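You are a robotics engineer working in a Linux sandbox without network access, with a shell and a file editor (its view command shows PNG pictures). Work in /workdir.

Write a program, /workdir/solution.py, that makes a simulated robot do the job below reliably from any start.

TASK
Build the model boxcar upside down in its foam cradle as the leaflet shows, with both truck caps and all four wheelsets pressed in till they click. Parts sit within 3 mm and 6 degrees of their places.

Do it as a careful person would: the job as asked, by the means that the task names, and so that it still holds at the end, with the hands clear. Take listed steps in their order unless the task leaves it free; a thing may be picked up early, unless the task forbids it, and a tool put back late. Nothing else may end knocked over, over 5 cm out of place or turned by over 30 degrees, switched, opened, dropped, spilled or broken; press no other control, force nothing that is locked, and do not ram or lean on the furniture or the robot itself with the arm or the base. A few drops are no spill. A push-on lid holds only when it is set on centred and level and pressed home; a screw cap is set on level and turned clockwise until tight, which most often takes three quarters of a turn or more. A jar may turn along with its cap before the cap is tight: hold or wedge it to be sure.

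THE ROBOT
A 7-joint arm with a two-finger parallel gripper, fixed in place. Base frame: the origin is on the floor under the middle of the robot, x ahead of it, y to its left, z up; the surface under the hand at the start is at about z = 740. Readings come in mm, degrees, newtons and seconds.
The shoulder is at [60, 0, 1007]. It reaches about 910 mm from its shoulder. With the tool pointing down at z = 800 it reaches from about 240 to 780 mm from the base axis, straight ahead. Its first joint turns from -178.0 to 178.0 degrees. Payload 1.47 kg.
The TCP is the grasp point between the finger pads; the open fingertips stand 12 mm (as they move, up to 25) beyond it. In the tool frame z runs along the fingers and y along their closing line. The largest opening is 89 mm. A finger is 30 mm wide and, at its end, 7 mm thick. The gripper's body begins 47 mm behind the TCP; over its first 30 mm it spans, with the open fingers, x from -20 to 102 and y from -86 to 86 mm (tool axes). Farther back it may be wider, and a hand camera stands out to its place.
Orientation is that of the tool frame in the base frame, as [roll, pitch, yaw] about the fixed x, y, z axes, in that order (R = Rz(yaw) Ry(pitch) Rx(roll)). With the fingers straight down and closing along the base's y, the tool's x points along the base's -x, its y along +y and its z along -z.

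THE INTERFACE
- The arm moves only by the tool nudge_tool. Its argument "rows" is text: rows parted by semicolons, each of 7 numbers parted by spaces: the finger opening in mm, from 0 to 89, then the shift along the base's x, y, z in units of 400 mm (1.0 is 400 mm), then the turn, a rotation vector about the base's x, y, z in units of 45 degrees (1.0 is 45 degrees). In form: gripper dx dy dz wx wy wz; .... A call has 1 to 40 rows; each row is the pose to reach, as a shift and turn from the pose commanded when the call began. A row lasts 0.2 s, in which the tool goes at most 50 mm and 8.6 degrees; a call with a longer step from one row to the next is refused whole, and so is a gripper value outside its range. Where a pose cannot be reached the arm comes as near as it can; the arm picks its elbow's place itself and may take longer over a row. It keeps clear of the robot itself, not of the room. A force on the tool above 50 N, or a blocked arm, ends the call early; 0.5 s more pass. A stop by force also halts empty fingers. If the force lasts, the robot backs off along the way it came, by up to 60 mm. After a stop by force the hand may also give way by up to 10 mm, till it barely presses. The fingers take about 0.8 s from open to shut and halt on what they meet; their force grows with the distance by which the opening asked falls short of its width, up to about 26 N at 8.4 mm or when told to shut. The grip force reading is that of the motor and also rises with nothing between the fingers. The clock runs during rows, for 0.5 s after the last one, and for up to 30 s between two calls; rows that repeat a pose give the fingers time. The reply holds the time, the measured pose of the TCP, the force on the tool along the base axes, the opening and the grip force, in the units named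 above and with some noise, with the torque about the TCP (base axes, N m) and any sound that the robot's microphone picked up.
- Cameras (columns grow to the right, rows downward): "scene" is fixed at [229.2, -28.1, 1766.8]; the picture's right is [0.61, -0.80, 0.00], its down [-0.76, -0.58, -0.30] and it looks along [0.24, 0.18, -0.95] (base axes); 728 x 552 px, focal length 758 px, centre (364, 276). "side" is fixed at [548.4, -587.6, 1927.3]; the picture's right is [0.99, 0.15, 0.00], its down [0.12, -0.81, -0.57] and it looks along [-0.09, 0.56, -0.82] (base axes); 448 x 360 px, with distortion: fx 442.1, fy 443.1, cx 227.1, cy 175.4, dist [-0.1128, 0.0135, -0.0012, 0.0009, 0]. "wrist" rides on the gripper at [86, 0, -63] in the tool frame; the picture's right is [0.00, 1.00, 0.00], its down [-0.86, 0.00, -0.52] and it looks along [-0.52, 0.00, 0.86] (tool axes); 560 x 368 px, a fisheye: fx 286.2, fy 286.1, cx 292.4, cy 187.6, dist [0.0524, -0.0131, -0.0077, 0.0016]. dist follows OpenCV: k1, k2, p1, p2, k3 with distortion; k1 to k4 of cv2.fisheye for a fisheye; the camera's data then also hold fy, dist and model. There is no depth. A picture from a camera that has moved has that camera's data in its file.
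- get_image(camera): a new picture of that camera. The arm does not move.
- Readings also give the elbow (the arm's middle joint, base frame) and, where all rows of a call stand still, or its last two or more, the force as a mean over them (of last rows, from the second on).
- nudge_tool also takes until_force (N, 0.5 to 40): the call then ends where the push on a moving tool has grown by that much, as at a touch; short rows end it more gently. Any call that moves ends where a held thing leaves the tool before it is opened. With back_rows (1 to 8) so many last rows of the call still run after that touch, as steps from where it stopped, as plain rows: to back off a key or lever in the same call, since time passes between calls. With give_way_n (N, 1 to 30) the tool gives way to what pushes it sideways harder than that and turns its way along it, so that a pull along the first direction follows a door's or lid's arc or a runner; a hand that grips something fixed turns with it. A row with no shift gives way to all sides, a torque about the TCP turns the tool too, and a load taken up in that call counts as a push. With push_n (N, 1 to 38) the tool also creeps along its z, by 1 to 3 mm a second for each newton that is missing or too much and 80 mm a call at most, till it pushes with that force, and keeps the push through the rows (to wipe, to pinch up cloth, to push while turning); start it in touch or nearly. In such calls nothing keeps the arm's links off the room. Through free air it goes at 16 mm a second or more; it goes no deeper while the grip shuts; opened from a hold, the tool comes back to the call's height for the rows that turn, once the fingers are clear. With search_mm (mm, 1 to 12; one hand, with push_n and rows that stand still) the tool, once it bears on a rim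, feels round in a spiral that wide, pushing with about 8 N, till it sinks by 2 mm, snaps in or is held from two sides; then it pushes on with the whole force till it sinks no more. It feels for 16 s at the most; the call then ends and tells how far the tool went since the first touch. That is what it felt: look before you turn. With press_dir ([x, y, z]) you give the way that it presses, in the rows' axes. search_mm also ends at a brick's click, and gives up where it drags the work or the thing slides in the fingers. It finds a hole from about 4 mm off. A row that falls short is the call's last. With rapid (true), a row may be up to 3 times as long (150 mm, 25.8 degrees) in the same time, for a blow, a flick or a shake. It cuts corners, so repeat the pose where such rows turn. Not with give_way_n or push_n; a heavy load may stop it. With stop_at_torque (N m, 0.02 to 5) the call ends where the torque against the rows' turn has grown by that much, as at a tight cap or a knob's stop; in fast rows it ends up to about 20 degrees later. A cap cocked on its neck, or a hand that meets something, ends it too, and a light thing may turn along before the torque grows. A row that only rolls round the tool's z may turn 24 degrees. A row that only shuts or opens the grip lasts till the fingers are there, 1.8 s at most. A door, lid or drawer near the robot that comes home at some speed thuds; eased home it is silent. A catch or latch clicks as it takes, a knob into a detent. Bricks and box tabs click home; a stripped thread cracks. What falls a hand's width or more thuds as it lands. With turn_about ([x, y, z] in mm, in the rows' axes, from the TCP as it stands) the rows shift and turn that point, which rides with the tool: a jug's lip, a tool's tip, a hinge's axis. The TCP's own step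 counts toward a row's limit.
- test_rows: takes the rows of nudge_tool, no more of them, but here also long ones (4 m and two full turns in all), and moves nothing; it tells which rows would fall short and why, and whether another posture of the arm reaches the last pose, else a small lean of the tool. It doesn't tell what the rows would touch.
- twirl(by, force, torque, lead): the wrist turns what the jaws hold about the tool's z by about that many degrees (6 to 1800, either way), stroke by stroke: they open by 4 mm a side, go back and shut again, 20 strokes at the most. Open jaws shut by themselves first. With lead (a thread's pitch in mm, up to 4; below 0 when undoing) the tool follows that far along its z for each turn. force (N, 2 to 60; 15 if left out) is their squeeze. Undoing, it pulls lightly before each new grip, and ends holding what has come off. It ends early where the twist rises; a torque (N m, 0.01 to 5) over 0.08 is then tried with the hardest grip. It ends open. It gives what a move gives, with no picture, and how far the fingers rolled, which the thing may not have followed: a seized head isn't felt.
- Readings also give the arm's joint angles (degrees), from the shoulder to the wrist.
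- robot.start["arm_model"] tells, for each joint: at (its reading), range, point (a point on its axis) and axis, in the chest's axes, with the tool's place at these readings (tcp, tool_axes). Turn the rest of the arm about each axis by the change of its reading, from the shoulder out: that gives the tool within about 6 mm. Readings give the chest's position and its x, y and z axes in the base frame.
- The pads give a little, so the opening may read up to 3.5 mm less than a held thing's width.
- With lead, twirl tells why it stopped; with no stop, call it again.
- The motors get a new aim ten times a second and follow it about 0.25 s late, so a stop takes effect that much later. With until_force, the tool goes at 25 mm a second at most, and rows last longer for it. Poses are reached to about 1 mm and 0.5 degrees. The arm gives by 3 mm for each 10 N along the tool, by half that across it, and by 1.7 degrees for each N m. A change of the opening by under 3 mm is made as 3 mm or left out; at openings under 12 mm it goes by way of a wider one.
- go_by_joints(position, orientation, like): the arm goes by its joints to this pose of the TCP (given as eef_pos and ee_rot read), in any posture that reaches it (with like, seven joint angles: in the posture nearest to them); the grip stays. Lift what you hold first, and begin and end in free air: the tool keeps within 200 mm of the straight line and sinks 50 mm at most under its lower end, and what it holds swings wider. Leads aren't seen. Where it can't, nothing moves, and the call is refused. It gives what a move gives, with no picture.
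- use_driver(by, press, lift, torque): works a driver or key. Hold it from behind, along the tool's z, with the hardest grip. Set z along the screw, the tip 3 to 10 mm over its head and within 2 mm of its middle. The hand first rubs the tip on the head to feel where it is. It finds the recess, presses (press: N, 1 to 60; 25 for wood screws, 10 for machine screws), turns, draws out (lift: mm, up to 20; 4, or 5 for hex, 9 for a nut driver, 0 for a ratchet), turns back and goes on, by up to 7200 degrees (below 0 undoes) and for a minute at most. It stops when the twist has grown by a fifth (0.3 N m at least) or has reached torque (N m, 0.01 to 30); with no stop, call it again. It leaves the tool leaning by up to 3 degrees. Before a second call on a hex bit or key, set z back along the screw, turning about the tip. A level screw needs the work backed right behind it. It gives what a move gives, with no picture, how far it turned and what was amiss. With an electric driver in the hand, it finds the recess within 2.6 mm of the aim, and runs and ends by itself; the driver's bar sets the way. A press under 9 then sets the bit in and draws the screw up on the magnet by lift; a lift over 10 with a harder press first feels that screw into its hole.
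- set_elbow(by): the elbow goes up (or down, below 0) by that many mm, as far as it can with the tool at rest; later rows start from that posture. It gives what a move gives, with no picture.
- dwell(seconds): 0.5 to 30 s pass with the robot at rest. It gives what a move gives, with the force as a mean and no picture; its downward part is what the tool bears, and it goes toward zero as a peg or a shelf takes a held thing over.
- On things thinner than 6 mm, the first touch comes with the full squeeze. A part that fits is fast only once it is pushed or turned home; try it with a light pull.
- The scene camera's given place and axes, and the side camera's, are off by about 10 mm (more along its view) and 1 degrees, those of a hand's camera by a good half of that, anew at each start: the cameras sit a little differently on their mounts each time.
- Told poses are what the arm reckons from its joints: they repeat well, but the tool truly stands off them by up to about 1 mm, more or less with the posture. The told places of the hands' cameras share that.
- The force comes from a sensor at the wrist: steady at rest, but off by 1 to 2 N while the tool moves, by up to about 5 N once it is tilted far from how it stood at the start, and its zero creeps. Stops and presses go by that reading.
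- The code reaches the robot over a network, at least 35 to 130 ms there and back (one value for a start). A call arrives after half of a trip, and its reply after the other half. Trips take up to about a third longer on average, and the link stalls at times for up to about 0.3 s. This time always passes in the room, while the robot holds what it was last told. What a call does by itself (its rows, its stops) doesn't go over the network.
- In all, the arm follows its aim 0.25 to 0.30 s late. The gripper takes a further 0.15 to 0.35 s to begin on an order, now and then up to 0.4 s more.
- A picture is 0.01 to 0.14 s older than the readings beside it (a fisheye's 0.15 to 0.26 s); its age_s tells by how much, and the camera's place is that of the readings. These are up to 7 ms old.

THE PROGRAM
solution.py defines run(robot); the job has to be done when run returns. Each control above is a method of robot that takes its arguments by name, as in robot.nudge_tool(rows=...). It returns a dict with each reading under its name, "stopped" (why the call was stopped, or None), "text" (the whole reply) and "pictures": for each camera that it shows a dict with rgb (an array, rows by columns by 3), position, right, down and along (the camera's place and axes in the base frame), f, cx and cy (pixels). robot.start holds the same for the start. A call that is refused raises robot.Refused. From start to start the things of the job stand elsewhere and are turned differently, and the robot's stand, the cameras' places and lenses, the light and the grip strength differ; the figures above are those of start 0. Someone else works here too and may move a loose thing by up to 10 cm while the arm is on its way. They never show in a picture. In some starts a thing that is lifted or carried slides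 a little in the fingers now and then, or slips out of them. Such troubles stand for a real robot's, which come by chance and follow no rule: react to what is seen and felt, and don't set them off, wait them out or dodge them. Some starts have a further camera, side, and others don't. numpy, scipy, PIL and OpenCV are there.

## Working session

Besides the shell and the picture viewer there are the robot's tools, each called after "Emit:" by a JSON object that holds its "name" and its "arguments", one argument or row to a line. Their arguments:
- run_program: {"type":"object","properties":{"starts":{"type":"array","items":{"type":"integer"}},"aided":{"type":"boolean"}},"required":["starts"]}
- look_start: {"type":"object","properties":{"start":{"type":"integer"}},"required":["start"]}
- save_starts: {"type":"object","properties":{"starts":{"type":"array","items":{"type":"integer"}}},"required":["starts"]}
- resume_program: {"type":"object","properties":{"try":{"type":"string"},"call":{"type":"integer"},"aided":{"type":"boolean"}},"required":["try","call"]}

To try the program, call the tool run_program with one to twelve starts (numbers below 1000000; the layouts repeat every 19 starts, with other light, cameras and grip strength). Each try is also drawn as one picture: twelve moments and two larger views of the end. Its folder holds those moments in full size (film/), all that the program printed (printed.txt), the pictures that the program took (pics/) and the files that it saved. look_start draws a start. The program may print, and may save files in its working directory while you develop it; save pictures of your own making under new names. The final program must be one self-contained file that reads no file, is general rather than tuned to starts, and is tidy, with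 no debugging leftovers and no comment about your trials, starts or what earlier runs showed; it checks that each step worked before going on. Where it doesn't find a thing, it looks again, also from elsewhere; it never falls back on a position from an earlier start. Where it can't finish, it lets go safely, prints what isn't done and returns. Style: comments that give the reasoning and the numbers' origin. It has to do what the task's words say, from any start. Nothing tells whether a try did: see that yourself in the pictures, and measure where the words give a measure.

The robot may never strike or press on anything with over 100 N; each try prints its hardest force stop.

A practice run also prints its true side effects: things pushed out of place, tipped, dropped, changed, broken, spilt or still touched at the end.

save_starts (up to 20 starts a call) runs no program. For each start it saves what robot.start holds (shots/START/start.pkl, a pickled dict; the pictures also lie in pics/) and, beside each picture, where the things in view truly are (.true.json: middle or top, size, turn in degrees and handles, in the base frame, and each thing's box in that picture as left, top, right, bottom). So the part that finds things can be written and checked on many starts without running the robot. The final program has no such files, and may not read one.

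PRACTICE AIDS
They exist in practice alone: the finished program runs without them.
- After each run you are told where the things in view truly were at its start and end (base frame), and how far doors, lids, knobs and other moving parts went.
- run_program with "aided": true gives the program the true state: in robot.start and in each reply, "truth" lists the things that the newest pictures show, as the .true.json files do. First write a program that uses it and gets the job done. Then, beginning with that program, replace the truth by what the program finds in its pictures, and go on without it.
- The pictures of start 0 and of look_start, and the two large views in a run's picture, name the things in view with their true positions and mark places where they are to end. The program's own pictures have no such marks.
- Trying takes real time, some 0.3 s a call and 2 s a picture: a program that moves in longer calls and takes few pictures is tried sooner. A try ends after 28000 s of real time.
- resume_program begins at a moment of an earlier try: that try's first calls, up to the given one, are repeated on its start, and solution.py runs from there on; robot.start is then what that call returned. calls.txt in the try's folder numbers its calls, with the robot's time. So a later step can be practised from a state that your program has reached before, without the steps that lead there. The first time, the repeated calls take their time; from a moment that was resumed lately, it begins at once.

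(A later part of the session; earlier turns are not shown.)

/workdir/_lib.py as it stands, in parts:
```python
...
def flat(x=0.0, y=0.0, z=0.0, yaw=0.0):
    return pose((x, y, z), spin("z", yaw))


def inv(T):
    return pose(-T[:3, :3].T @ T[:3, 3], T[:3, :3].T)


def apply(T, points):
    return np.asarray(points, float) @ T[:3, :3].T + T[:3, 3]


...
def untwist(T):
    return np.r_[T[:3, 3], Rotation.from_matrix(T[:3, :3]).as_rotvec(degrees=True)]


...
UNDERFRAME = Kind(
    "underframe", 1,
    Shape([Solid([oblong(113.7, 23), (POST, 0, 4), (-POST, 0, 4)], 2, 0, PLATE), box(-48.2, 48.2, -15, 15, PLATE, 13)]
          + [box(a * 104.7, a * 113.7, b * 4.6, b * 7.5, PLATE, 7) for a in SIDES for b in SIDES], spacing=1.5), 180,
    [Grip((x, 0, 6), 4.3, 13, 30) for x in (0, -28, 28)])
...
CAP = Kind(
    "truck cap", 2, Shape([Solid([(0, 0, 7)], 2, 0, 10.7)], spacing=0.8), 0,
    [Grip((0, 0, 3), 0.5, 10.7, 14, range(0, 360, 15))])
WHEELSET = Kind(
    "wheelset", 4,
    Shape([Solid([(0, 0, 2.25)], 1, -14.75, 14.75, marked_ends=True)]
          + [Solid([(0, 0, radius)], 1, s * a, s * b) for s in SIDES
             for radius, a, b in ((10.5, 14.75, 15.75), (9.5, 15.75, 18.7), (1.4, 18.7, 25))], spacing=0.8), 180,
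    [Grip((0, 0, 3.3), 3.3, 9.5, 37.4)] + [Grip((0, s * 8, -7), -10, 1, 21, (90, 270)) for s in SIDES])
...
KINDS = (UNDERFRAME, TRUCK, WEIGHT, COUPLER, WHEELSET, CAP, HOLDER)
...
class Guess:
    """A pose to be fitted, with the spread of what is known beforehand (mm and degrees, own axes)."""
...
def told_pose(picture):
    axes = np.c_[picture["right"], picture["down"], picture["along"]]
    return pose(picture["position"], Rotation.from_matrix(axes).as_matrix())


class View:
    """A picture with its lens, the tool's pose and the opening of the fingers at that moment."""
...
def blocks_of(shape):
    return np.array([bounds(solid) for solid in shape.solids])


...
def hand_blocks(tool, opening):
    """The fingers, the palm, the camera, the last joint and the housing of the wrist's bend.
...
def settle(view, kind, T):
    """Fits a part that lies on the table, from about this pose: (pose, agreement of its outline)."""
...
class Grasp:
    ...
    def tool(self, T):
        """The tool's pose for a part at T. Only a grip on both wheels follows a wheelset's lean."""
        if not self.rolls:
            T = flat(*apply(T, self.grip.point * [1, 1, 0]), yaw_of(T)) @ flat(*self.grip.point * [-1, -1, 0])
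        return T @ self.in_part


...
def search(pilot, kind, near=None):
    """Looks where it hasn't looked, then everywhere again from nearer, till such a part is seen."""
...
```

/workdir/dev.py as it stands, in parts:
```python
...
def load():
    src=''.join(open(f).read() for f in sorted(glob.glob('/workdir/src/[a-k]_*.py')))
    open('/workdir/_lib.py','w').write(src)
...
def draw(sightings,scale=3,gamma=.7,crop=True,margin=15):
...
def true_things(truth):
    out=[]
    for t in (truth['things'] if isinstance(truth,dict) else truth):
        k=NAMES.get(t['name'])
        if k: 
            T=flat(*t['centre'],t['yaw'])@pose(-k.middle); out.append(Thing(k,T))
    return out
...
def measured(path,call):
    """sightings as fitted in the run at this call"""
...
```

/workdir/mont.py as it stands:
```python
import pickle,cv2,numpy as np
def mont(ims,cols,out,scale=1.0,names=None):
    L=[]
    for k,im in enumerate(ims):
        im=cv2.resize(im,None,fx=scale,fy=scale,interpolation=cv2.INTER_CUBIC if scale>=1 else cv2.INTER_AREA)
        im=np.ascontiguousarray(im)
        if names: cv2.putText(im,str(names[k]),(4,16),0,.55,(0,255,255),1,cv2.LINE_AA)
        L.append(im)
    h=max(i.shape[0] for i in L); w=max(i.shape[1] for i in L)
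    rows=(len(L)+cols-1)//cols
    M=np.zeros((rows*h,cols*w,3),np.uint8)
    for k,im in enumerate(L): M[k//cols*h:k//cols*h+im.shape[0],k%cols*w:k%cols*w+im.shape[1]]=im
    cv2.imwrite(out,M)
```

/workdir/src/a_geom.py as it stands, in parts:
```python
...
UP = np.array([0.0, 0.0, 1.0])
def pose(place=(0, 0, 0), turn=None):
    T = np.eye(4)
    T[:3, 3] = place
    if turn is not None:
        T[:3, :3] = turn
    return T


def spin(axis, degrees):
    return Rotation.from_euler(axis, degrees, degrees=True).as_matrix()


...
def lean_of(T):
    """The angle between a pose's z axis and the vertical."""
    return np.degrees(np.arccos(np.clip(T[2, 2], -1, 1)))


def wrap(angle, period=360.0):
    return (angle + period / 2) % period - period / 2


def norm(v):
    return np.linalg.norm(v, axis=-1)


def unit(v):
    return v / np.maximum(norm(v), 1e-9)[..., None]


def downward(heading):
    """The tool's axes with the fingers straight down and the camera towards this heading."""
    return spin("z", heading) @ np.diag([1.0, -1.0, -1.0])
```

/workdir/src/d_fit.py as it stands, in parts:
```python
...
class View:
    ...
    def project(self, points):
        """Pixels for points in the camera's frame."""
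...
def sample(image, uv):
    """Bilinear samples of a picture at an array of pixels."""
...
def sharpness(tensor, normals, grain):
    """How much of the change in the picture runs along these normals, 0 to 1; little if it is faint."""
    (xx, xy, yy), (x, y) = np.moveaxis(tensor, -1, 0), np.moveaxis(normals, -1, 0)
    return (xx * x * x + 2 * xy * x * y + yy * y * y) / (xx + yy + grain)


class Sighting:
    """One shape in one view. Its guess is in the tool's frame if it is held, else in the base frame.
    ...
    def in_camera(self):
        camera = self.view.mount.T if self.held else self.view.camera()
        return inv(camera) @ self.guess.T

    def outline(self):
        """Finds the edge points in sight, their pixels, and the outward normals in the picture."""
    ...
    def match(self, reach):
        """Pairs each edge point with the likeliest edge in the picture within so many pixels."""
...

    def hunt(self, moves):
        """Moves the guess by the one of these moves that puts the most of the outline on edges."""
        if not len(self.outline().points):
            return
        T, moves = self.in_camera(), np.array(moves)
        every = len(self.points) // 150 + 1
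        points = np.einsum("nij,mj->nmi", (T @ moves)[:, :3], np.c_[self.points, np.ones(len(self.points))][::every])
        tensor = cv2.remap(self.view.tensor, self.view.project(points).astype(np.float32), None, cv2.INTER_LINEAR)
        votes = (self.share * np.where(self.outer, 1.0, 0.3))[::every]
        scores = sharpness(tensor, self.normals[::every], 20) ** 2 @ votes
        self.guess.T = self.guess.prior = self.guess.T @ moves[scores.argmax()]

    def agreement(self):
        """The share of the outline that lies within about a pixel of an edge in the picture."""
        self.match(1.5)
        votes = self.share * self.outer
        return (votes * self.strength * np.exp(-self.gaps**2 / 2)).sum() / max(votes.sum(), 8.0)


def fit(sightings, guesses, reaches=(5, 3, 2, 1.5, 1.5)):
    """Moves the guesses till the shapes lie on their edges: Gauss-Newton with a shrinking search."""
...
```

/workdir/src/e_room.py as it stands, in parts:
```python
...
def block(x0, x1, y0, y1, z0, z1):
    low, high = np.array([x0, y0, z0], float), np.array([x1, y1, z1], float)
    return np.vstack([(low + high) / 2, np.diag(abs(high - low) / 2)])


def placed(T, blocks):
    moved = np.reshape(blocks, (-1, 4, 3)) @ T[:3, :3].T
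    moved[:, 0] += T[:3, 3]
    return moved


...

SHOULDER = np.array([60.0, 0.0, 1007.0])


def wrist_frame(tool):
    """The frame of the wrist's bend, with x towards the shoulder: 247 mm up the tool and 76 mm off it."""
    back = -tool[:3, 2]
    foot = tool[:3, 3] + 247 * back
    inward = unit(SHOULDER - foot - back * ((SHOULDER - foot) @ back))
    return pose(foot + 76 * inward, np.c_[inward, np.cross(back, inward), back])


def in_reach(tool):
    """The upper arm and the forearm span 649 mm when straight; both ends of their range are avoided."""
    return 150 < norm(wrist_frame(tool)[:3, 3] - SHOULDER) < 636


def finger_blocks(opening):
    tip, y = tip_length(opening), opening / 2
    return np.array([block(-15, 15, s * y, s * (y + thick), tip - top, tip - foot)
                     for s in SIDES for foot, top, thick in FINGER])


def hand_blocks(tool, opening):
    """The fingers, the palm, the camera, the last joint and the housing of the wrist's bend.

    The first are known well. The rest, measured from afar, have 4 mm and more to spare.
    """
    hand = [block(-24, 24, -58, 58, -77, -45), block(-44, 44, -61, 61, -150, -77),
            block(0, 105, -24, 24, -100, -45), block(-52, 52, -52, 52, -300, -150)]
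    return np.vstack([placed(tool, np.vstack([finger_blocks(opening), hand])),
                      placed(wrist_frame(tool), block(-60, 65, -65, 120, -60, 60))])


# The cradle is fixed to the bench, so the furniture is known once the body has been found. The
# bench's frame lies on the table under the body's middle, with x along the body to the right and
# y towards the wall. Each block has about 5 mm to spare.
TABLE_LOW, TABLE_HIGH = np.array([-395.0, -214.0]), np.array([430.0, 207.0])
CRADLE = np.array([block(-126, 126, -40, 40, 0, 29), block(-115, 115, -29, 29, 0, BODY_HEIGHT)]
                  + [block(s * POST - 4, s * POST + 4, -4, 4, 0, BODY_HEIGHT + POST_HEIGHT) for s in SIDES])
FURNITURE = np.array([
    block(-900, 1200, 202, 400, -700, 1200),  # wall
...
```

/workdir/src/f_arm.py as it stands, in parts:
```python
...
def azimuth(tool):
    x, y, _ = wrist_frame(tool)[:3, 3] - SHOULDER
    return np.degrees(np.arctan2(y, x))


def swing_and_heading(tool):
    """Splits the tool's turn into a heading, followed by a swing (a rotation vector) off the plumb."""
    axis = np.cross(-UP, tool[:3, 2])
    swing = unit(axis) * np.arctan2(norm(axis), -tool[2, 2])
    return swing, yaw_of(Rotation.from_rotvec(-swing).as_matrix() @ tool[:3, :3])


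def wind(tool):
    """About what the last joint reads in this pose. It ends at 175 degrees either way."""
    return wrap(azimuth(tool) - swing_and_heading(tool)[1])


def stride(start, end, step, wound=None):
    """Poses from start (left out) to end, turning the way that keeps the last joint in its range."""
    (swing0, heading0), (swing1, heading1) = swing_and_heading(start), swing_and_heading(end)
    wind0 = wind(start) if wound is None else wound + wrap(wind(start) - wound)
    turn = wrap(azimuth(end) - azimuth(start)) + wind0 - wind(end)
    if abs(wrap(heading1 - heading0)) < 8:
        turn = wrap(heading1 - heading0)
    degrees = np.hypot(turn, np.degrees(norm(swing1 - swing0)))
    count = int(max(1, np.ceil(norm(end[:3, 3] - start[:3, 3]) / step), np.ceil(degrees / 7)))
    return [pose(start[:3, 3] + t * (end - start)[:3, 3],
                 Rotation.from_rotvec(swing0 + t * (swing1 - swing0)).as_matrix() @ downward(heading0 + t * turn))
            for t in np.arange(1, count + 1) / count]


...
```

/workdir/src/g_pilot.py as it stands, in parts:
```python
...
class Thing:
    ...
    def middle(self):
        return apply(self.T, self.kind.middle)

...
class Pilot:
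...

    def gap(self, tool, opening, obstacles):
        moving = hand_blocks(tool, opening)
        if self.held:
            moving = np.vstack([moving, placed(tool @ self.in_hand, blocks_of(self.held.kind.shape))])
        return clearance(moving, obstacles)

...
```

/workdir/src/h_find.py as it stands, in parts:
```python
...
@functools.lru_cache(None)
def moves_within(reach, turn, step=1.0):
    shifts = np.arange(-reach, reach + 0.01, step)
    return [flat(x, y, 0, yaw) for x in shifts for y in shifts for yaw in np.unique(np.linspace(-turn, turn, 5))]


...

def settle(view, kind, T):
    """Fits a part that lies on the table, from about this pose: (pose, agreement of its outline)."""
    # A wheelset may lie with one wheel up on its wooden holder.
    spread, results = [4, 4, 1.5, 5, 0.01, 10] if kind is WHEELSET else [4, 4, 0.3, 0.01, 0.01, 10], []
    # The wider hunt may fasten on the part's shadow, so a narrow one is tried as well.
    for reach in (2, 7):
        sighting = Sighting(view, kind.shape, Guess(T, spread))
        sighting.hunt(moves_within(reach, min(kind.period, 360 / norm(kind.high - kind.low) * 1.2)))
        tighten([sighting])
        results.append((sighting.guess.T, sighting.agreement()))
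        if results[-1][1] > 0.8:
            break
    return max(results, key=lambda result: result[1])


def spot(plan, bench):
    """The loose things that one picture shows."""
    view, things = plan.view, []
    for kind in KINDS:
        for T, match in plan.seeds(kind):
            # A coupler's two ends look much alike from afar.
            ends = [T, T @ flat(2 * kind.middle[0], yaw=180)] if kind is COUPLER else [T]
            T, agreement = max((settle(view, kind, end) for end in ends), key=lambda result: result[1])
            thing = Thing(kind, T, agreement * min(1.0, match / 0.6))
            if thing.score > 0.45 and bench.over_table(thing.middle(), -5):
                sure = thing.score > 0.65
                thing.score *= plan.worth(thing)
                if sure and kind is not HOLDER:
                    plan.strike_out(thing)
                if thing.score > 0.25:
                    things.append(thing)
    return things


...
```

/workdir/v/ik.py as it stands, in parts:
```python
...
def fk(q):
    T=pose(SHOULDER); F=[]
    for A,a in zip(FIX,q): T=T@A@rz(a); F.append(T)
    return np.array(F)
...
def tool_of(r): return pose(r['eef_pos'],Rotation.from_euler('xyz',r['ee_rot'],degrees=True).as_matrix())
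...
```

```bash
cd /workdir; python - <<'E'
import re
p='src/e_room.py'; s=open(p).read()
a=s.index('SHOULDER = '); b=s.index('def finger_blocks')
s=s[:a]+s[b:]
a=s.index('def hand_blocks'); b=s.index('# The cradle is fixed')
s=s[:a]+'''SHOULDER = np.array([60.0, 0.0, 1007.0])


class Posture:
    """How the arm stands, with its elbow up, for a pose of the tool. The sizes are the arm model's."""

    UPPER_ARM, FOREARM = 297.7, 351.2  # from axis to axis
    # The palm, the camera, the last joint and the wrist's bend; measured from afar, with 4 mm to spare.
    HAND = np.array([block(-24, 24, -58, 58, -77, -45), block(-44, 44, -61, 61, -150, -77),
                     block(0, 105, -24, 24, -100, -45), block(-52, 52, -52, 52, -300, -150)])
    WRIST = block(-50, 70, -55, 55, -50, 55)
    LINK = block(-48, 48, -108, 55, -330, 48)  # the forearm bows out to the right

    def __init__(self, tool):
        self.tool, along = tool, tool[:3, 2]
        # The wrist bends about an axis 247 mm up the tool and 76 mm off it, towards the forearm.
        centre = foot = tool[:3, 3] - 247 * along
        for _ in range(4):
            ray = centre - SHOULDER
            span, outward = norm(ray), unit(ray * [1, 1, 0])
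            cosine = (self.FOREARM**2 + span**2 - self.UPPER_ARM**2) / (2 * self.FOREARM * span)
            # The forearm's axis runs 12.75 degrees steeper than the line from the elbow to the wrist.
            slope = np.arccos(min(cosine, 1)) + np.radians(12.75) - np.arcsin(ray[2] / span)
            forearm = outward * np.cos(slope) - UP * np.sin(slope)
            offset = unit(forearm - along * (forearm @ along))
            centre = foot - 76 * offset
        self.centre, self.outward, self.forearm, self.offset = centre, outward, forearm, offset
        self.left = cross(offset, along)
        self.wind = np.degrees(np.arctan2(-offset @ tool[:3, 1], offset @ tool[:3, 0]))  # the last joint
        # The arm spans 649 mm when straight. A wrist that is nearly straight or rolled over may flip,
        # which would swing the forearm about.
        self.sound = (150 < span < 636 and forearm @ along < np.cos(np.radians(15))
                      and self.left @ cross(UP, outward) > 0)

    def blocks(self, opening):
        wrist = pose(self.centre, np.c_[self.offset, self.left, -self.tool[:3, 2]])
        link = pose(self.centre, np.c_[cross(self.left, self.forearm), self.left, self.forearm])
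        return np.vstack([placed(self.tool, np.vstack([finger_blocks(opening), self.HAND])),
                          placed(wrist, self.WRIST), placed(link, self.LINK)])


'''+s[b:]
s=s.replace('def finger_blocks(opening):','@functools.lru_cache(256)\ndef finger_blocks(opening):')
open(p,'w').write(s)
p='src/a_geom.py'; s=open(p).read()
s=s.replace('''def downward(''','''def cross(a, b):
    return np.array([a[1] * b[2] - a[2] * b[1], a[2] * b[0] - a[0] * b[2], a[0] * b[1] - a[1] * b[0]])


def downward(''')
open(p,'w').write(s)
E
grep -n "wrist_frame\|in_reach\|hand_blocks\|wind(\|azimuth(" src/[a-k]_*.py; cat > v/a.py <<'E'
import sys,time; sys.path.insert(0,'/workdir'); sys.path.insert(0,'/workdir/v')
from ik import *
D=[]
for f in sorted(glob.glob('runs/01[25]*/log.pkl')):
    if '64' in f or '60' in f: continue
    L=pickle.load(open(f,'rb'))
    for i,(n,kw,r) in enumerate(L['log']):
        if 'joint angles' in r and i>6 and len(kw.get('rows','').split(';'))>8:
            q=r['joint angles']; T=tool_of(r); P=Posture(T); F=fk(q)
            D.append((np.degrees(np.arccos(P.forearm@T[:3,2]))-q[5],wrap(P.wind-q[6]),norm(P.centre-F[4][:3,3]),np.degrees(np.arccos(min(1,P.forearm@F[4][:3,2]))),np.degrees(np.arccos(min(1,P.left@F[4][:3,1]))),P.sound,q[5],lean_of(T@pose(turn=spin('x',180)))))
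D=np.array(D); print(len(D)); print(np.percentile(D,[0,1,10,50,90,99,100],axis=0)); print(D[D[:,5]==0])
t=time.time(); [Posture(T).blocks(20) for _ in range(1000)]; print(time.time()-t)
E
python v/a.py
```

```text
src/f_arm.py:7:def azimuth(tool):
src/f_arm.py:8:    x, y, _ = wrist_frame(tool)[:3, 3] - SHOULDER
src/f_arm.py:19:def wind(tool):
src/f_arm.py:21:    return wrap(azimuth(tool) - swing_and_heading(tool)[1])
src/f_arm.py:27:    wind0 = wind(start) if wound is None else wound + wrap(wind(start) - wound)
src/f_arm.py:28:    turn = wrap(azimuth(end) - azimuth(start)) + wind0 - wind(end)
src/g_pilot.py:81:        moving = hand_blocks(tool, opening)
src/g_pilot.py:125:                gap = least((self.gap(T, opening, obstacles) if in_reach(T) else -99 for T in stride(a, b, 10, wound)),
src/g_pilot.py:151:        outward = unit((wrist_frame(self.arm.tool)[:3, 3] - SHOULDER) * [1, 1, 0])
src/g_pilot.py:169:            if in_reach(T) and abs(wind(T)) < 135:
src/i_grasp.py:68:    if opening > 89 or not all(in_reach(T) and abs(wind(T)) < 170 for T in way):
src/i_grasp.py:70:    return clearance(np.vstack([hand_blocks(T, opening) for T in way]), obstacles)
src/i_grasp.py:85:                wound = 0.02 * abs(wind(tool)) + 2 * max(0, abs(wind(tool)) - 145)
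src/k_build.py:104:                if (clearance(placed(flat(z=20), there.blocks()), obstacles) > 20 and abs(wind(tool)) < 140
776
[[ -16.02 -160.46    0.12    0.02    0.02    0.    -24.1     0.  ]
 [  -6.85  -18.64    0.26    0.05    0.07    0.      9.9     0.  ]
 [  -1.81   -5.09    0.64    0.24    0.34    1.     26.7     0.1 ]
 [  -0.14    1.28    5.1     2.85    3.97    1.     45.7     0.22]
 [   0.1    10.64   15.91    8.38   11.95    1.     60.4    20.  ]
 [   5.97   25.21   47.09   17.5    36.29    1.     72.05   43.  ]
 [  44.39   91.03  150.     30.91  160.44    1.     92.5    45.37]]
[[   2.63   -9.19   12.09    3.28    9.25    0.     10.8    33.81]
 [   0.1  -141.15  143.81   16.94  141.25    0.      9.     34.1 ]
 [   0.33 -129.67  137.38   18.75  129.6     0.     10.2    34.  ]
 [  19.26   47.58   61.32   17.69   47.63    0.    -11.4    34.1 ]
 [  19.9   -10.84   14.53   19.87   10.81    0.     -1.6    45.37]
 [  21.09 -159.12  149.07    3.76  159.15    0.    -10.8    34.3 ]
 [  21.49 -160.46  150.      3.72  160.44    0.    -11.1    34.4 ]
 [  42.39   88.77  106.45   30.02   88.76    0.    -22.7    42.9 ]
 [  44.39   91.03  108.7    30.91   91.04    0.    -24.1    42.9 ]
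 [  -0.78    5.65    7.6     1.16    5.61    0.      8.1    43.  ]
 [  -2.93   -8.12   10.33    3.2     8.05    0.     11.2    43.  ]
 [  -2.31   -8.74   11.71    3.25    8.85    0.     16.8    43.  ]
 [  -2.57   -9.59   12.67    3.76    9.54    0.     18.3    43.  ]
 [   0.2    -2.03    2.9     0.38    2.05    0.     10.4    11.93]]
0.1463031768798828
```

```bash
cd /workdir; cat v/slides.py | head -20; python v/slides.py 015 012 2>&1 | cut -c1-200 | head -50
```

```text
import sys,re,glob,numpy as np
for f in sorted(sum((glob.glob(f'runs/{p}*/dev.txt') for p in sys.argv[1:]),[])):
    cur=None;out=[]
    for l in open(f):
        if ' approach ' in l: cur=[re.sub(r' moved.*','',l.strip()),[]]; out.append(cur)
        if ' measure ' in l and cur: cur[1].append([float(x) for x in re.findall(r'-?\d+\.?\d*',l.split('hand')[1])])
    for n,m in out:
        if m:
            m=np.array(m)
            if abs(m[:,0]).max()>2.2 or abs(m[:,2]).max()>1.3 or abs(m[:,4]).max()>1.5 or m[:,6].min()<.55:
                print(f[5:-8],n.replace('approach ',''),' '.join('(%.1f %.1f p%.1f a%.2f)'%(r[0],r[2],r[4],r[6]) for r in m[:4]))
012_start38 42 steel weight w22 turn 0 tilt 0 slide 0 skew 0 (-3.4 -0.2 p-2.5 a0.83) (0.5 0.5 p0.1 a0.86) (-4.0 0.9 p0.3 a0.75) (0.4 0.4 p0.1 a0.86)
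012_start40 37 steel weight w22 turn 180 tilt 0 slide 0 skew 0 (-3.1 0.8 p0.2 a0.84) (-3.1 0.8 p0.2 a0.87)
012_start53 38 steel weight w22 turn 0 tilt 0 slide 0 skew 0 (2.7 0.5 p-0.1 a0.89) (2.5 0.4 p-0.1 a0.90)
012_start53 61 underframe w30 turn 180 tilt 0 slide 0 skew 0 (6.7 -0.2 p0.2 a0.54) (6.8 -0.2 p0.2 a0.55) (5.6 -0.2 p0.3 a0.53) (6.5 -0.3 p0.4 a0.52)
015_start58 54 steel weight w22 turn 0 tilt 0 slide 0 skew 0 (3.7 1.8 p-0.1 a0.84) (3.7 1.8 p-0.3 a0.85) (3.6 1.8 p-0.3 a0.85)
015_start58 331 wheelset w37.4 turn 0 tilt 0 slide 0 skew 0 (0.3 -0.6 p-0.0 a0.52) (-0.2 -1.3 p-0.0 a0.52)
015_start61 37 steel weight w22 turn 0 tilt 0 slide 0 skew 0 (4.3 0.3 p-0.1 a0.80) (4.3 0.5 p-0.2 a0.82) (4.2 0.3 p-0.1 a0.82) (4.2 0.3 p-0.2 a0.81)
015_start61 70 underframe w30 turn 180 tilt 0 slide 0 skew 0 (6.7 0.1 p-0.8 a0.69) (6.8 -0.0 p-0.8 a0.73) (6.5 0.3 p-0.7 a0.73) (6.5 0.2 p-0.7 a0.72)
015_start66 37 steel weight w22 turn 0 tilt 0 slide 0 skew 0 (4.0 1.6 p-0.3 a0.86) (3.9 1.5 p-0.4 a0.86) (4.0 1.6 p-0.4 a0.85) (4.0 1.5 p-0.4 a0.85)
015_start69 41 steel weight w22 turn 0 tilt 0 slide 0 skew 0 (-0.5 0.9 p0.2 a0.89) (-4.3 0.2 p-2.3 a0.83) (-4.3 0.2 p-2.3 a0.83) (-4.2 0.3 p-2.4 a0.84)
015_start69 401 wheelset w37.4 turn 180 tilt 0 slide 5 skew 0 (2.9 -0.2 p0.0 a0.80) (2.7 -0.1 p0.0 a0.74)
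015_start70 37 steel weight w22 turn 0 tilt 0 slide 0 skew 0 (-0.1 1.0 p0.2 a0.89) (-3.5 0.4 p-2.5 a0.83) (-3.6 0.3 p-2.4 a0.83) (-3.5 0.4 p-2.6 a0.84)
015_start70 75 underframe w30 turn 0 tilt 0 slide 0 skew 0 (-0.2 0.3 p0.0 a0.78) (-0.1 0.6 p-0.1 a0.77) (-0.2 0.4 p0.0 a0.76) (-0.2 0.3 p0.0 a0.74)
015_start71 55 steel weight w22 turn 0 tilt 0 slide 0 skew 0 (-3.8 0.1 p-2.4 a0.85) (-3.7 0.3 p-2.6 a0.85) (-3.8 0.1 p-2.4 a0.85) (-3.8 0.2 p-2.5 a0.87)
015_start71 86 underframe w30 turn 0 tilt 0 slide 0 skew 0 (-0.4 -3.1 p1.0 a0.64) (-0.5 -3.4 p1.1 a0.63) (5.7 0.4 p-1.0 a0.38) (0.2 -2.4 p0.1 a0.59)
015_start71 216 truck frame w48 turn 180 tilt 0 slide 0 skew 0 (-0.2 -1.4 p0.2 a0.76) (-0.1 -1.5 p0.0 a0.75) (-0.3 -1.3 p0.2 a0.77) (-0.2 -1.4 p0.2 a0.76)
015_start71 287 truck cap w14 turn 90 tilt 0 slide 0 skew 0 (1.3 0.1 p0.2 a0.56) (-4.8 0.1 p-0.1 a0.41) (-4.9 0.2 p0.1 a0.46) (-2.9 -0.1 p-0.1 a0.51)
015_start71 362 wheelset w37.4 turn 0 tilt 0 slide 0 skew 0 (0.3 -0.6 p-0.0 a0.69) (1.9 1.3 p-0.0 a0.63) (4.7 0.2 p0.0 a0.49) (1.0 0.5 p-0.0 a0.58)
```

```bash
cd /workdir; python - <<'E'
import re
p='src/f_arm.py'; s=open(p).read()
a=s.index('def azimuth'); b=s.index('def swing_and'); s=s[:a]+s[b:]
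a=s.index('def wind'); b=s.index('def stride'); s=s[:a]+s[b:]
s=s.replace('''    wind0 = wind(start) if wound is None else wound + wrap(wind(start) - wound)
    turn = wrap(azimuth(end) - azimuth(start)) + wind0 - wind(end)
''','''    wind0, wind1 = Posture(start).wind, Posture(end).wind
    if wound is not None:
        wind0 = wound + wrap(wind0 - wound)
    # Heading and wind add up to the arm's bearing, which changes by less than half a turn.
    turn = wrap(heading1 + wind1 - heading0 - wind0) + wind0 - wind1
''')
open(p,'w').write(s)
E
cat > v/a.py <<'E'
import sys; sys.path.insert(0,'/workdir')
from dev import *
ims=[]
for run,after in (('015_start69',41),('015_start61',37),('015_start61',70),('015_start71',86),('015_start71',287),('015_start71',362)):
    L=pickle.load(open(f'runs/{run}/log.pkl','rb')); c=[f[0] for f in L['note']['fits'] if f[0]>after and f[5]][1 if after in (41,287,362) else 0]
    S=measured(L,c); im=draw(S[-1:],3,.6,margin=25); k=min(520/im.shape[1],440/im.shape[0]); im=cv2.resize(im,None,fx=k,fy=k,interpolation=cv2.INTER_AREA)
    o=np.zeros((440,520,3),'uint8'); o[:im.shape[0],:im.shape[1]]=im; ims.append(o)
cv2.imwrite('v/a.png',np.vstack([np.hstack(ims[:3]),np.hstack(ims[3:])]))
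E
python v/a.py
```

```text
(no output)
```

View /workdir/v/a.png

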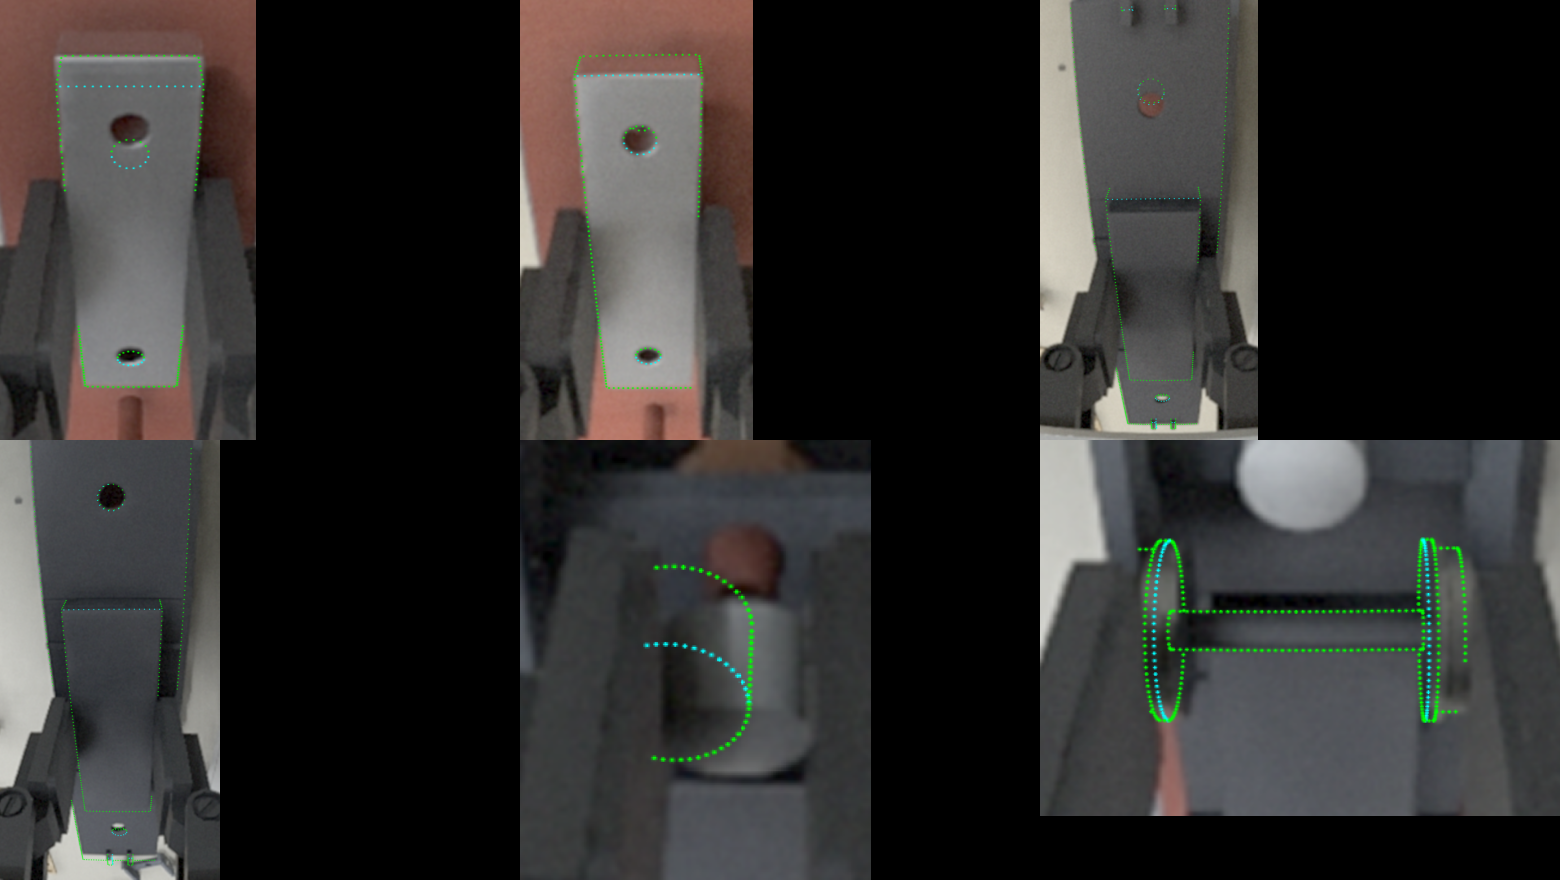

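```bash
cd /workdir; python - <<'E'
p='src/g_pilot.py'; s=open(p).read()
s=s.replace('''    def gap(self, tool, opening, obstacles):
        moving = hand_blocks(tool, opening)
        if self.held:
            moving = np.vstack([moving, placed(tool @ self.in_hand, blocks_of(self.held.kind.shape))])
''','''    def gap(self, posture, opening, obstacles):
        moving = posture.blocks(opening)
        if self.held:
            moving = np.vstack([moving, placed(posture.tool @ self.in_hand, blocks_of(self.held.kind.shape))])
''')
open(p,'w').write(s)
E
cat > cases.py <<'E'
"""offline cases from run logs: table views, in-hand views, check views"""
from lay import *
import re
def tool_of(r): return pose(r['eef_pos'],Rotation.from_euler('xyz',r['ee_rot'],degrees=True).as_matrix())
K={k.name:k for k in KINDS}
def truth_of(s):
    T={}
    for d in os.listdir('shots'):
        if int(d)%19==s%19:
            for x in glob.glob(f'shots/{d}/pics/*.true.json'):
                for t in json.load(open(x))['things']: T[(t['name'],tuple(t['centre']))]=t
    return true_things(list(T.values()))
def make(pats,out):
    C=[]
    for run in sorted(sum((glob.glob(f'runs/{p}*') for p in pats),[])):
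        if not os.path.exists(run+'/log.pkl'): continue
        L=pickle.load(open(run+'/log.pkl','rb')); N=L['note']
        if 'fits' not in N: continue
        truth=truth_of(int(run.split('start')[1])); fits={f[0]:f for f in N['fits']}; cur=None
        def view(c):
            p=L['log'][c-1][2]['pictures']['wrist']; w=[r['width'] for _,_,r in L['log'][:c] if 'width' in r][-1]
            return dict(p=p,tool=told_pose(p)@inv(N['told']),mount=N['mount'],w=w,body=N['body'],run=run[5:],call=c)
        for l in open(run+'/dev.txt'):
            c,what=l.split()[:2]; 
            if not c.isdigit(): continue
            c=int(c)
            if what=='approach':
                kind=[k for k in K if f'approach {k} ' in l][0]; v=view(c); at=apply(v['tool'],(0,0,45+22))
                w,turn,tilt,slide,skew=[float(x) for x in re.search(r'w([\d.]+) turn (\S+) tilt (\S+) slide (\S+) skew (\S+)',l).groups()]
                t=min([t for t in truth if t.kind.name==kind],key=lambda t:norm(t.middle()-at),default=None)
                ok=t is not None and norm((t.middle()-at)[:2])<30
                cur=dict(kind=kind,T=t.T if ok else None,grasp=(w,turn,tilt,slide,skew))
                if ok: C.append(dict(v,type='table',kind=kind,T=t.T))
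            if what=='shut': cur['tool']=tool_of(L['log'][c-1][2])
            if what=='measure':
                f=fits[c]; C.append(dict(view(c),type='hand',kind=cur['kind'],grasp=cur['grasp'],T=None if cur['T'] is None else inv(cur['tool'])@cur['T'],fit=f))
            if what=='check': C.append(dict(view(c),type='check',kind=fits[c][4],fit=fits[c],line=l))
    pickle.dump(C,open(out,'wb')); print(len(C))
def view_of(c): return View(c['p'],c['tool'],Guess(c['mount'],[.01]*6),c['w'])
def err(kind,T,truth):
    if kind.period==0: return np.r_[(T-truth)[:3,3],0,0,0]
    return min((untwist(inv(truth@flat(yaw=y))@T) for y in range(0,360,kind.period)),key=lambda e:abs(e[5]))
if __name__=='__main__': make(sys.argv[2:],sys.argv[1])
E
python cases.py v/cases.pkl 012 015; cat > t_table.py <<'E'
from cases import *
C=[c for c in pickle.load(open('v/cases.pkl','rb')) if c['type']=='table']; rng=np.random.default_rng(1); R={}; t0=time.time()
for c in C:
    k=K[c['kind']]; v=view_of(c)
    for rep in range(2):
        T,a=settle(v,k,c['T']@flat(rng.uniform(-5,5)*(2 if k is UNDERFRAME else 1),rng.uniform(-3,3),0,rng.uniform(-3,3)*(k not in(UNDERFRAME,CAP))))
        e=err(k,T,c['T']); R.setdefault(k.name,[]).append((*e[[0,1,2,5]],a))
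        if norm(e[:2])>2.2 or a<.55: print(c['run'],c['call'],k.name,e[[0,1,2,5]],round(a,2))
for k,r in R.items(): r=np.array(r); print(k,len(r),np.median(abs(r),0),r[:,4].min())
print(time.time()-t0)
E
python t_table.py
```

```text
590
012_start38 362 wheelset [-10.4   -5.99   0.03   8.64] 0.04
012_start38 362 wheelset [-3.49 -8.58  0.02 -8.47] 0.01
012_start38 399 wheelset [-3.57 -2.37 -0.02 -8.68] 0.01
012_start38 399 wheelset [-8.55 -5.34  0.02  9.04] 0.03
012_start40 37 steel weight [-2.55 -0.31  0.19  0.36] 0.78
012_start43 145 coupler [ 8.46  6.65 -0.03  2.48] 0.25
012_start43 145 coupler [-7.24  1.79  0.02  0.66] 0.23
012_start43 274 truck cap [ 7.41 -0.6  -0.01  0.  ] 0.5
012_start43 282 truck cap [ 3.85 -0.93 -0.02  0.  ] 0.46
012_start43 330 truck cap [ 7.46 -0.   -0.01  0.  ] 0.46
012_start43 338 truck cap [ 7.85 -0.31 -0.01  0.  ] 0.48
012_start43 346 truck cap [ 7.58  0.14 -0.01  0.  ] 0.45
012_start53 38 steel weight [-3.55 -0.15  0.16 -0.41] 0.78
012_start53 138 underframe [-7.69 -3.13 -0.01 -1.81] 0.22
012_start53 138 underframe [ 0.5  -2.21  0.14  0.39] 0.21
012_start53 352 truck frame [-10.34   6.68  -0.07   0.34] 0.23
012_start53 352 truck frame [ 6.46  1.34  0.01 -2.05] 0.25
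015_start58 437 wheelset [ 0.4   3.07 -1.88  0.01] 0.81
015_start58 437 wheelset [ 0.42  3.08 -1.82  0.14] 0.82
015_start61 37 steel weight [-3.63 -0.11  0.44  0.28] 0.87
015_start61 37 steel weight [-3.63 -0.11  0.44  0.28] 0.87
015_start67 362 wheelset [-11.36   7.05  -0.57   3.08] 0.32
015_start67 362 wheelset [ 1.5  -1.49 -0.06 -1.43] 0.32
015_start68 63 underframe [-2.2   0.53  0.36 -0.48] 0.81
015_start69 398 wheelset [-0.    4.05  0.02 -3.86] 0.01
015_start69 398 wheelset [-1.43  4.25  0.01  5.68] 0.01
015_start70 37 steel weight [-2.88 -0.24 -0.26 -0.26] 0.78
015_start71 163 coupler [-5.51 -1.79 -0.02  5.26] 0.37
015_start71 163 coupler [-5.56 -1.54 -0.03  4.71] 0.37
015_start71 166 coupler [-5.77 -1.46 -0.02  4.91] 0.34
015_start71 166 coupler [-10.76  -0.71  -0.04   1.14] 0.37
steel weight 28 [1.04 0.38 0.23 0.34 0.87] 0.7771248445445383
underframe 32 [0.74 0.35 0.4  0.24 0.87] 0.20807042541871146
coupler 52 [1.15 0.59 0.19 0.24 0.92] 0.23071510139053497
truck frame 38 [0.62 0.41 0.09 0.24 0.86] 0.22814775567170728
truck cap 60 [0.32 0.57 0.02 0.   0.73] 0.4542747342723314
wheelset 62 [0.7  0.34 0.52 0.46 0.73] 0.008594768669363578
22.566980361938477
```

```bash
cd /workdir; python - <<'E'
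p='src/d_fit.py'; s=open(p).read()
a=s.index('    def hunt('); b=s.index('    def agreement(')
s=s[:a]+'''    def leads(self, moves):
        """Poses, of those that these moves lead to, that put the most of the shape on edges; best first."""
        if not len(self.outline().points):
            return
        start, moves = self.guess.T, np.array(moves)
        every = len(self.points) // 200 + 1
        points = np.c_[self.points, np.ones(len(self.points))][::every]
        uv = self.view.project(np.einsum("nij,mj->nmi", (self.in_camera() @ moves)[:, :3], points))
        tensor = cv2.remap(self.view.tensor, uv.astype(np.float32), None, cv2.INTER_LINEAR)
        scores = sharpness(tensor, self.normals[::every], 20) ** 2 @ self.share[::every]
        while scores.max() > 0:
            best = scores.argmax()
            yield start @ moves[best]
            scores[norm(uv - uv[best]).max(1) < 5] = 0

    def hunt(self, moves, tries=3):
        """Fits the guess from where it is and from the best leads, and keeps the likeliest outcome."""
        guess, start, results = self.guess, self.guess.T, []
        for T in [start, *itertools.islice(self.leads(moves), tries)]:
            guess.T = guess.prior = T
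            fit([self], [guess], (3, 2, 1.5))
            results.append((self.evidence() - 2 * min(norm((guess.T - start)[:3, 3]), 2), guess.T))
        guess.T = guess.prior = max(results, key=lambda result: result[0])[1]

    def evidence(self):
        """A vote for each edge point that lies on an edge of its own direction, and some off for the others."""
        self.match(1.5)
        aligned = sharpness(sample(self.view.tensor, self.targets), self.normals, 4)
        return self.share @ (self.strength * aligned * np.exp(-self.gaps**2) - 0.25)

'''+s[b:]
open(p,'w').write(s)
p='src/h_find.py'; s=open(p).read()
a=s.index('def settle('); b=s.index('def spot(')
s=s[:a]+'''def settle(view, kind, T):
    """Fits a part that lies on the table, from about this pose: (pose, agreement of its outline)."""
    # A wheelset may lie with one wheel up on its wooden holder.
    spread = [4, 4, 1.5, 5, 0.01, 10] if kind is WHEELSET else [4, 4, 0.3, 0.01, 0.01, 10]
    sighting, size = Sighting(view, kind.shape, Guess(T, spread)), kind.high - kind.low
    sighting.hunt(moves_within(max(7, size[0] // 14), 6, min(kind.period, 360 / norm(size) * 1.2)))
    return sighting.guess.T, sighting.agreement()


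'''+s[b:]
a=s.index('def moves_within'); b=s.index('def settle(')
s=s[:a]+'''def moves_within(x, y, turn):
    return [flat(dx, dy, 0, yaw) for dx in np.arange(-x, x + 1) for dy in np.arange(-y, y + 1)
            for yaw in np.unique(np.linspace(-turn, turn, 5))]


'''+s[b:]
open(p,'w').write(s)
E
sed -i 's/if norm(e\[:2\])>2.2 or a<.55/if (norm(e[:2])>2.2 or a<.55) and a>.39/' t_table.py; python t_table.py
```

```text
015_start58 437 wheelset [ 0.43  3.1  -1.88  0.21] 0.82
015_start58 437 wheelset [ 0.44  3.1  -2.05  0.24] 0.8
steel weight 28 [0.76 0.38 0.22 0.36 0.89] 0.8405785322447478
underframe 32 [0.95 0.35 0.41 0.21 0.87] 0.21212925107962696
coupler 52 [1.16 0.58 0.19 0.24 0.92] 0.20403911505695163
truck frame 38 [0.62 0.41 0.09 0.23 0.86] 0.21100387118975575
truck cap 60 [0.24 0.64 0.02 0.   0.73] 0.5717640059537925
wheelset 62 [0.74 0.36 0.59 0.53 0.73] 0.00782729673727581
44.186436891555786
```

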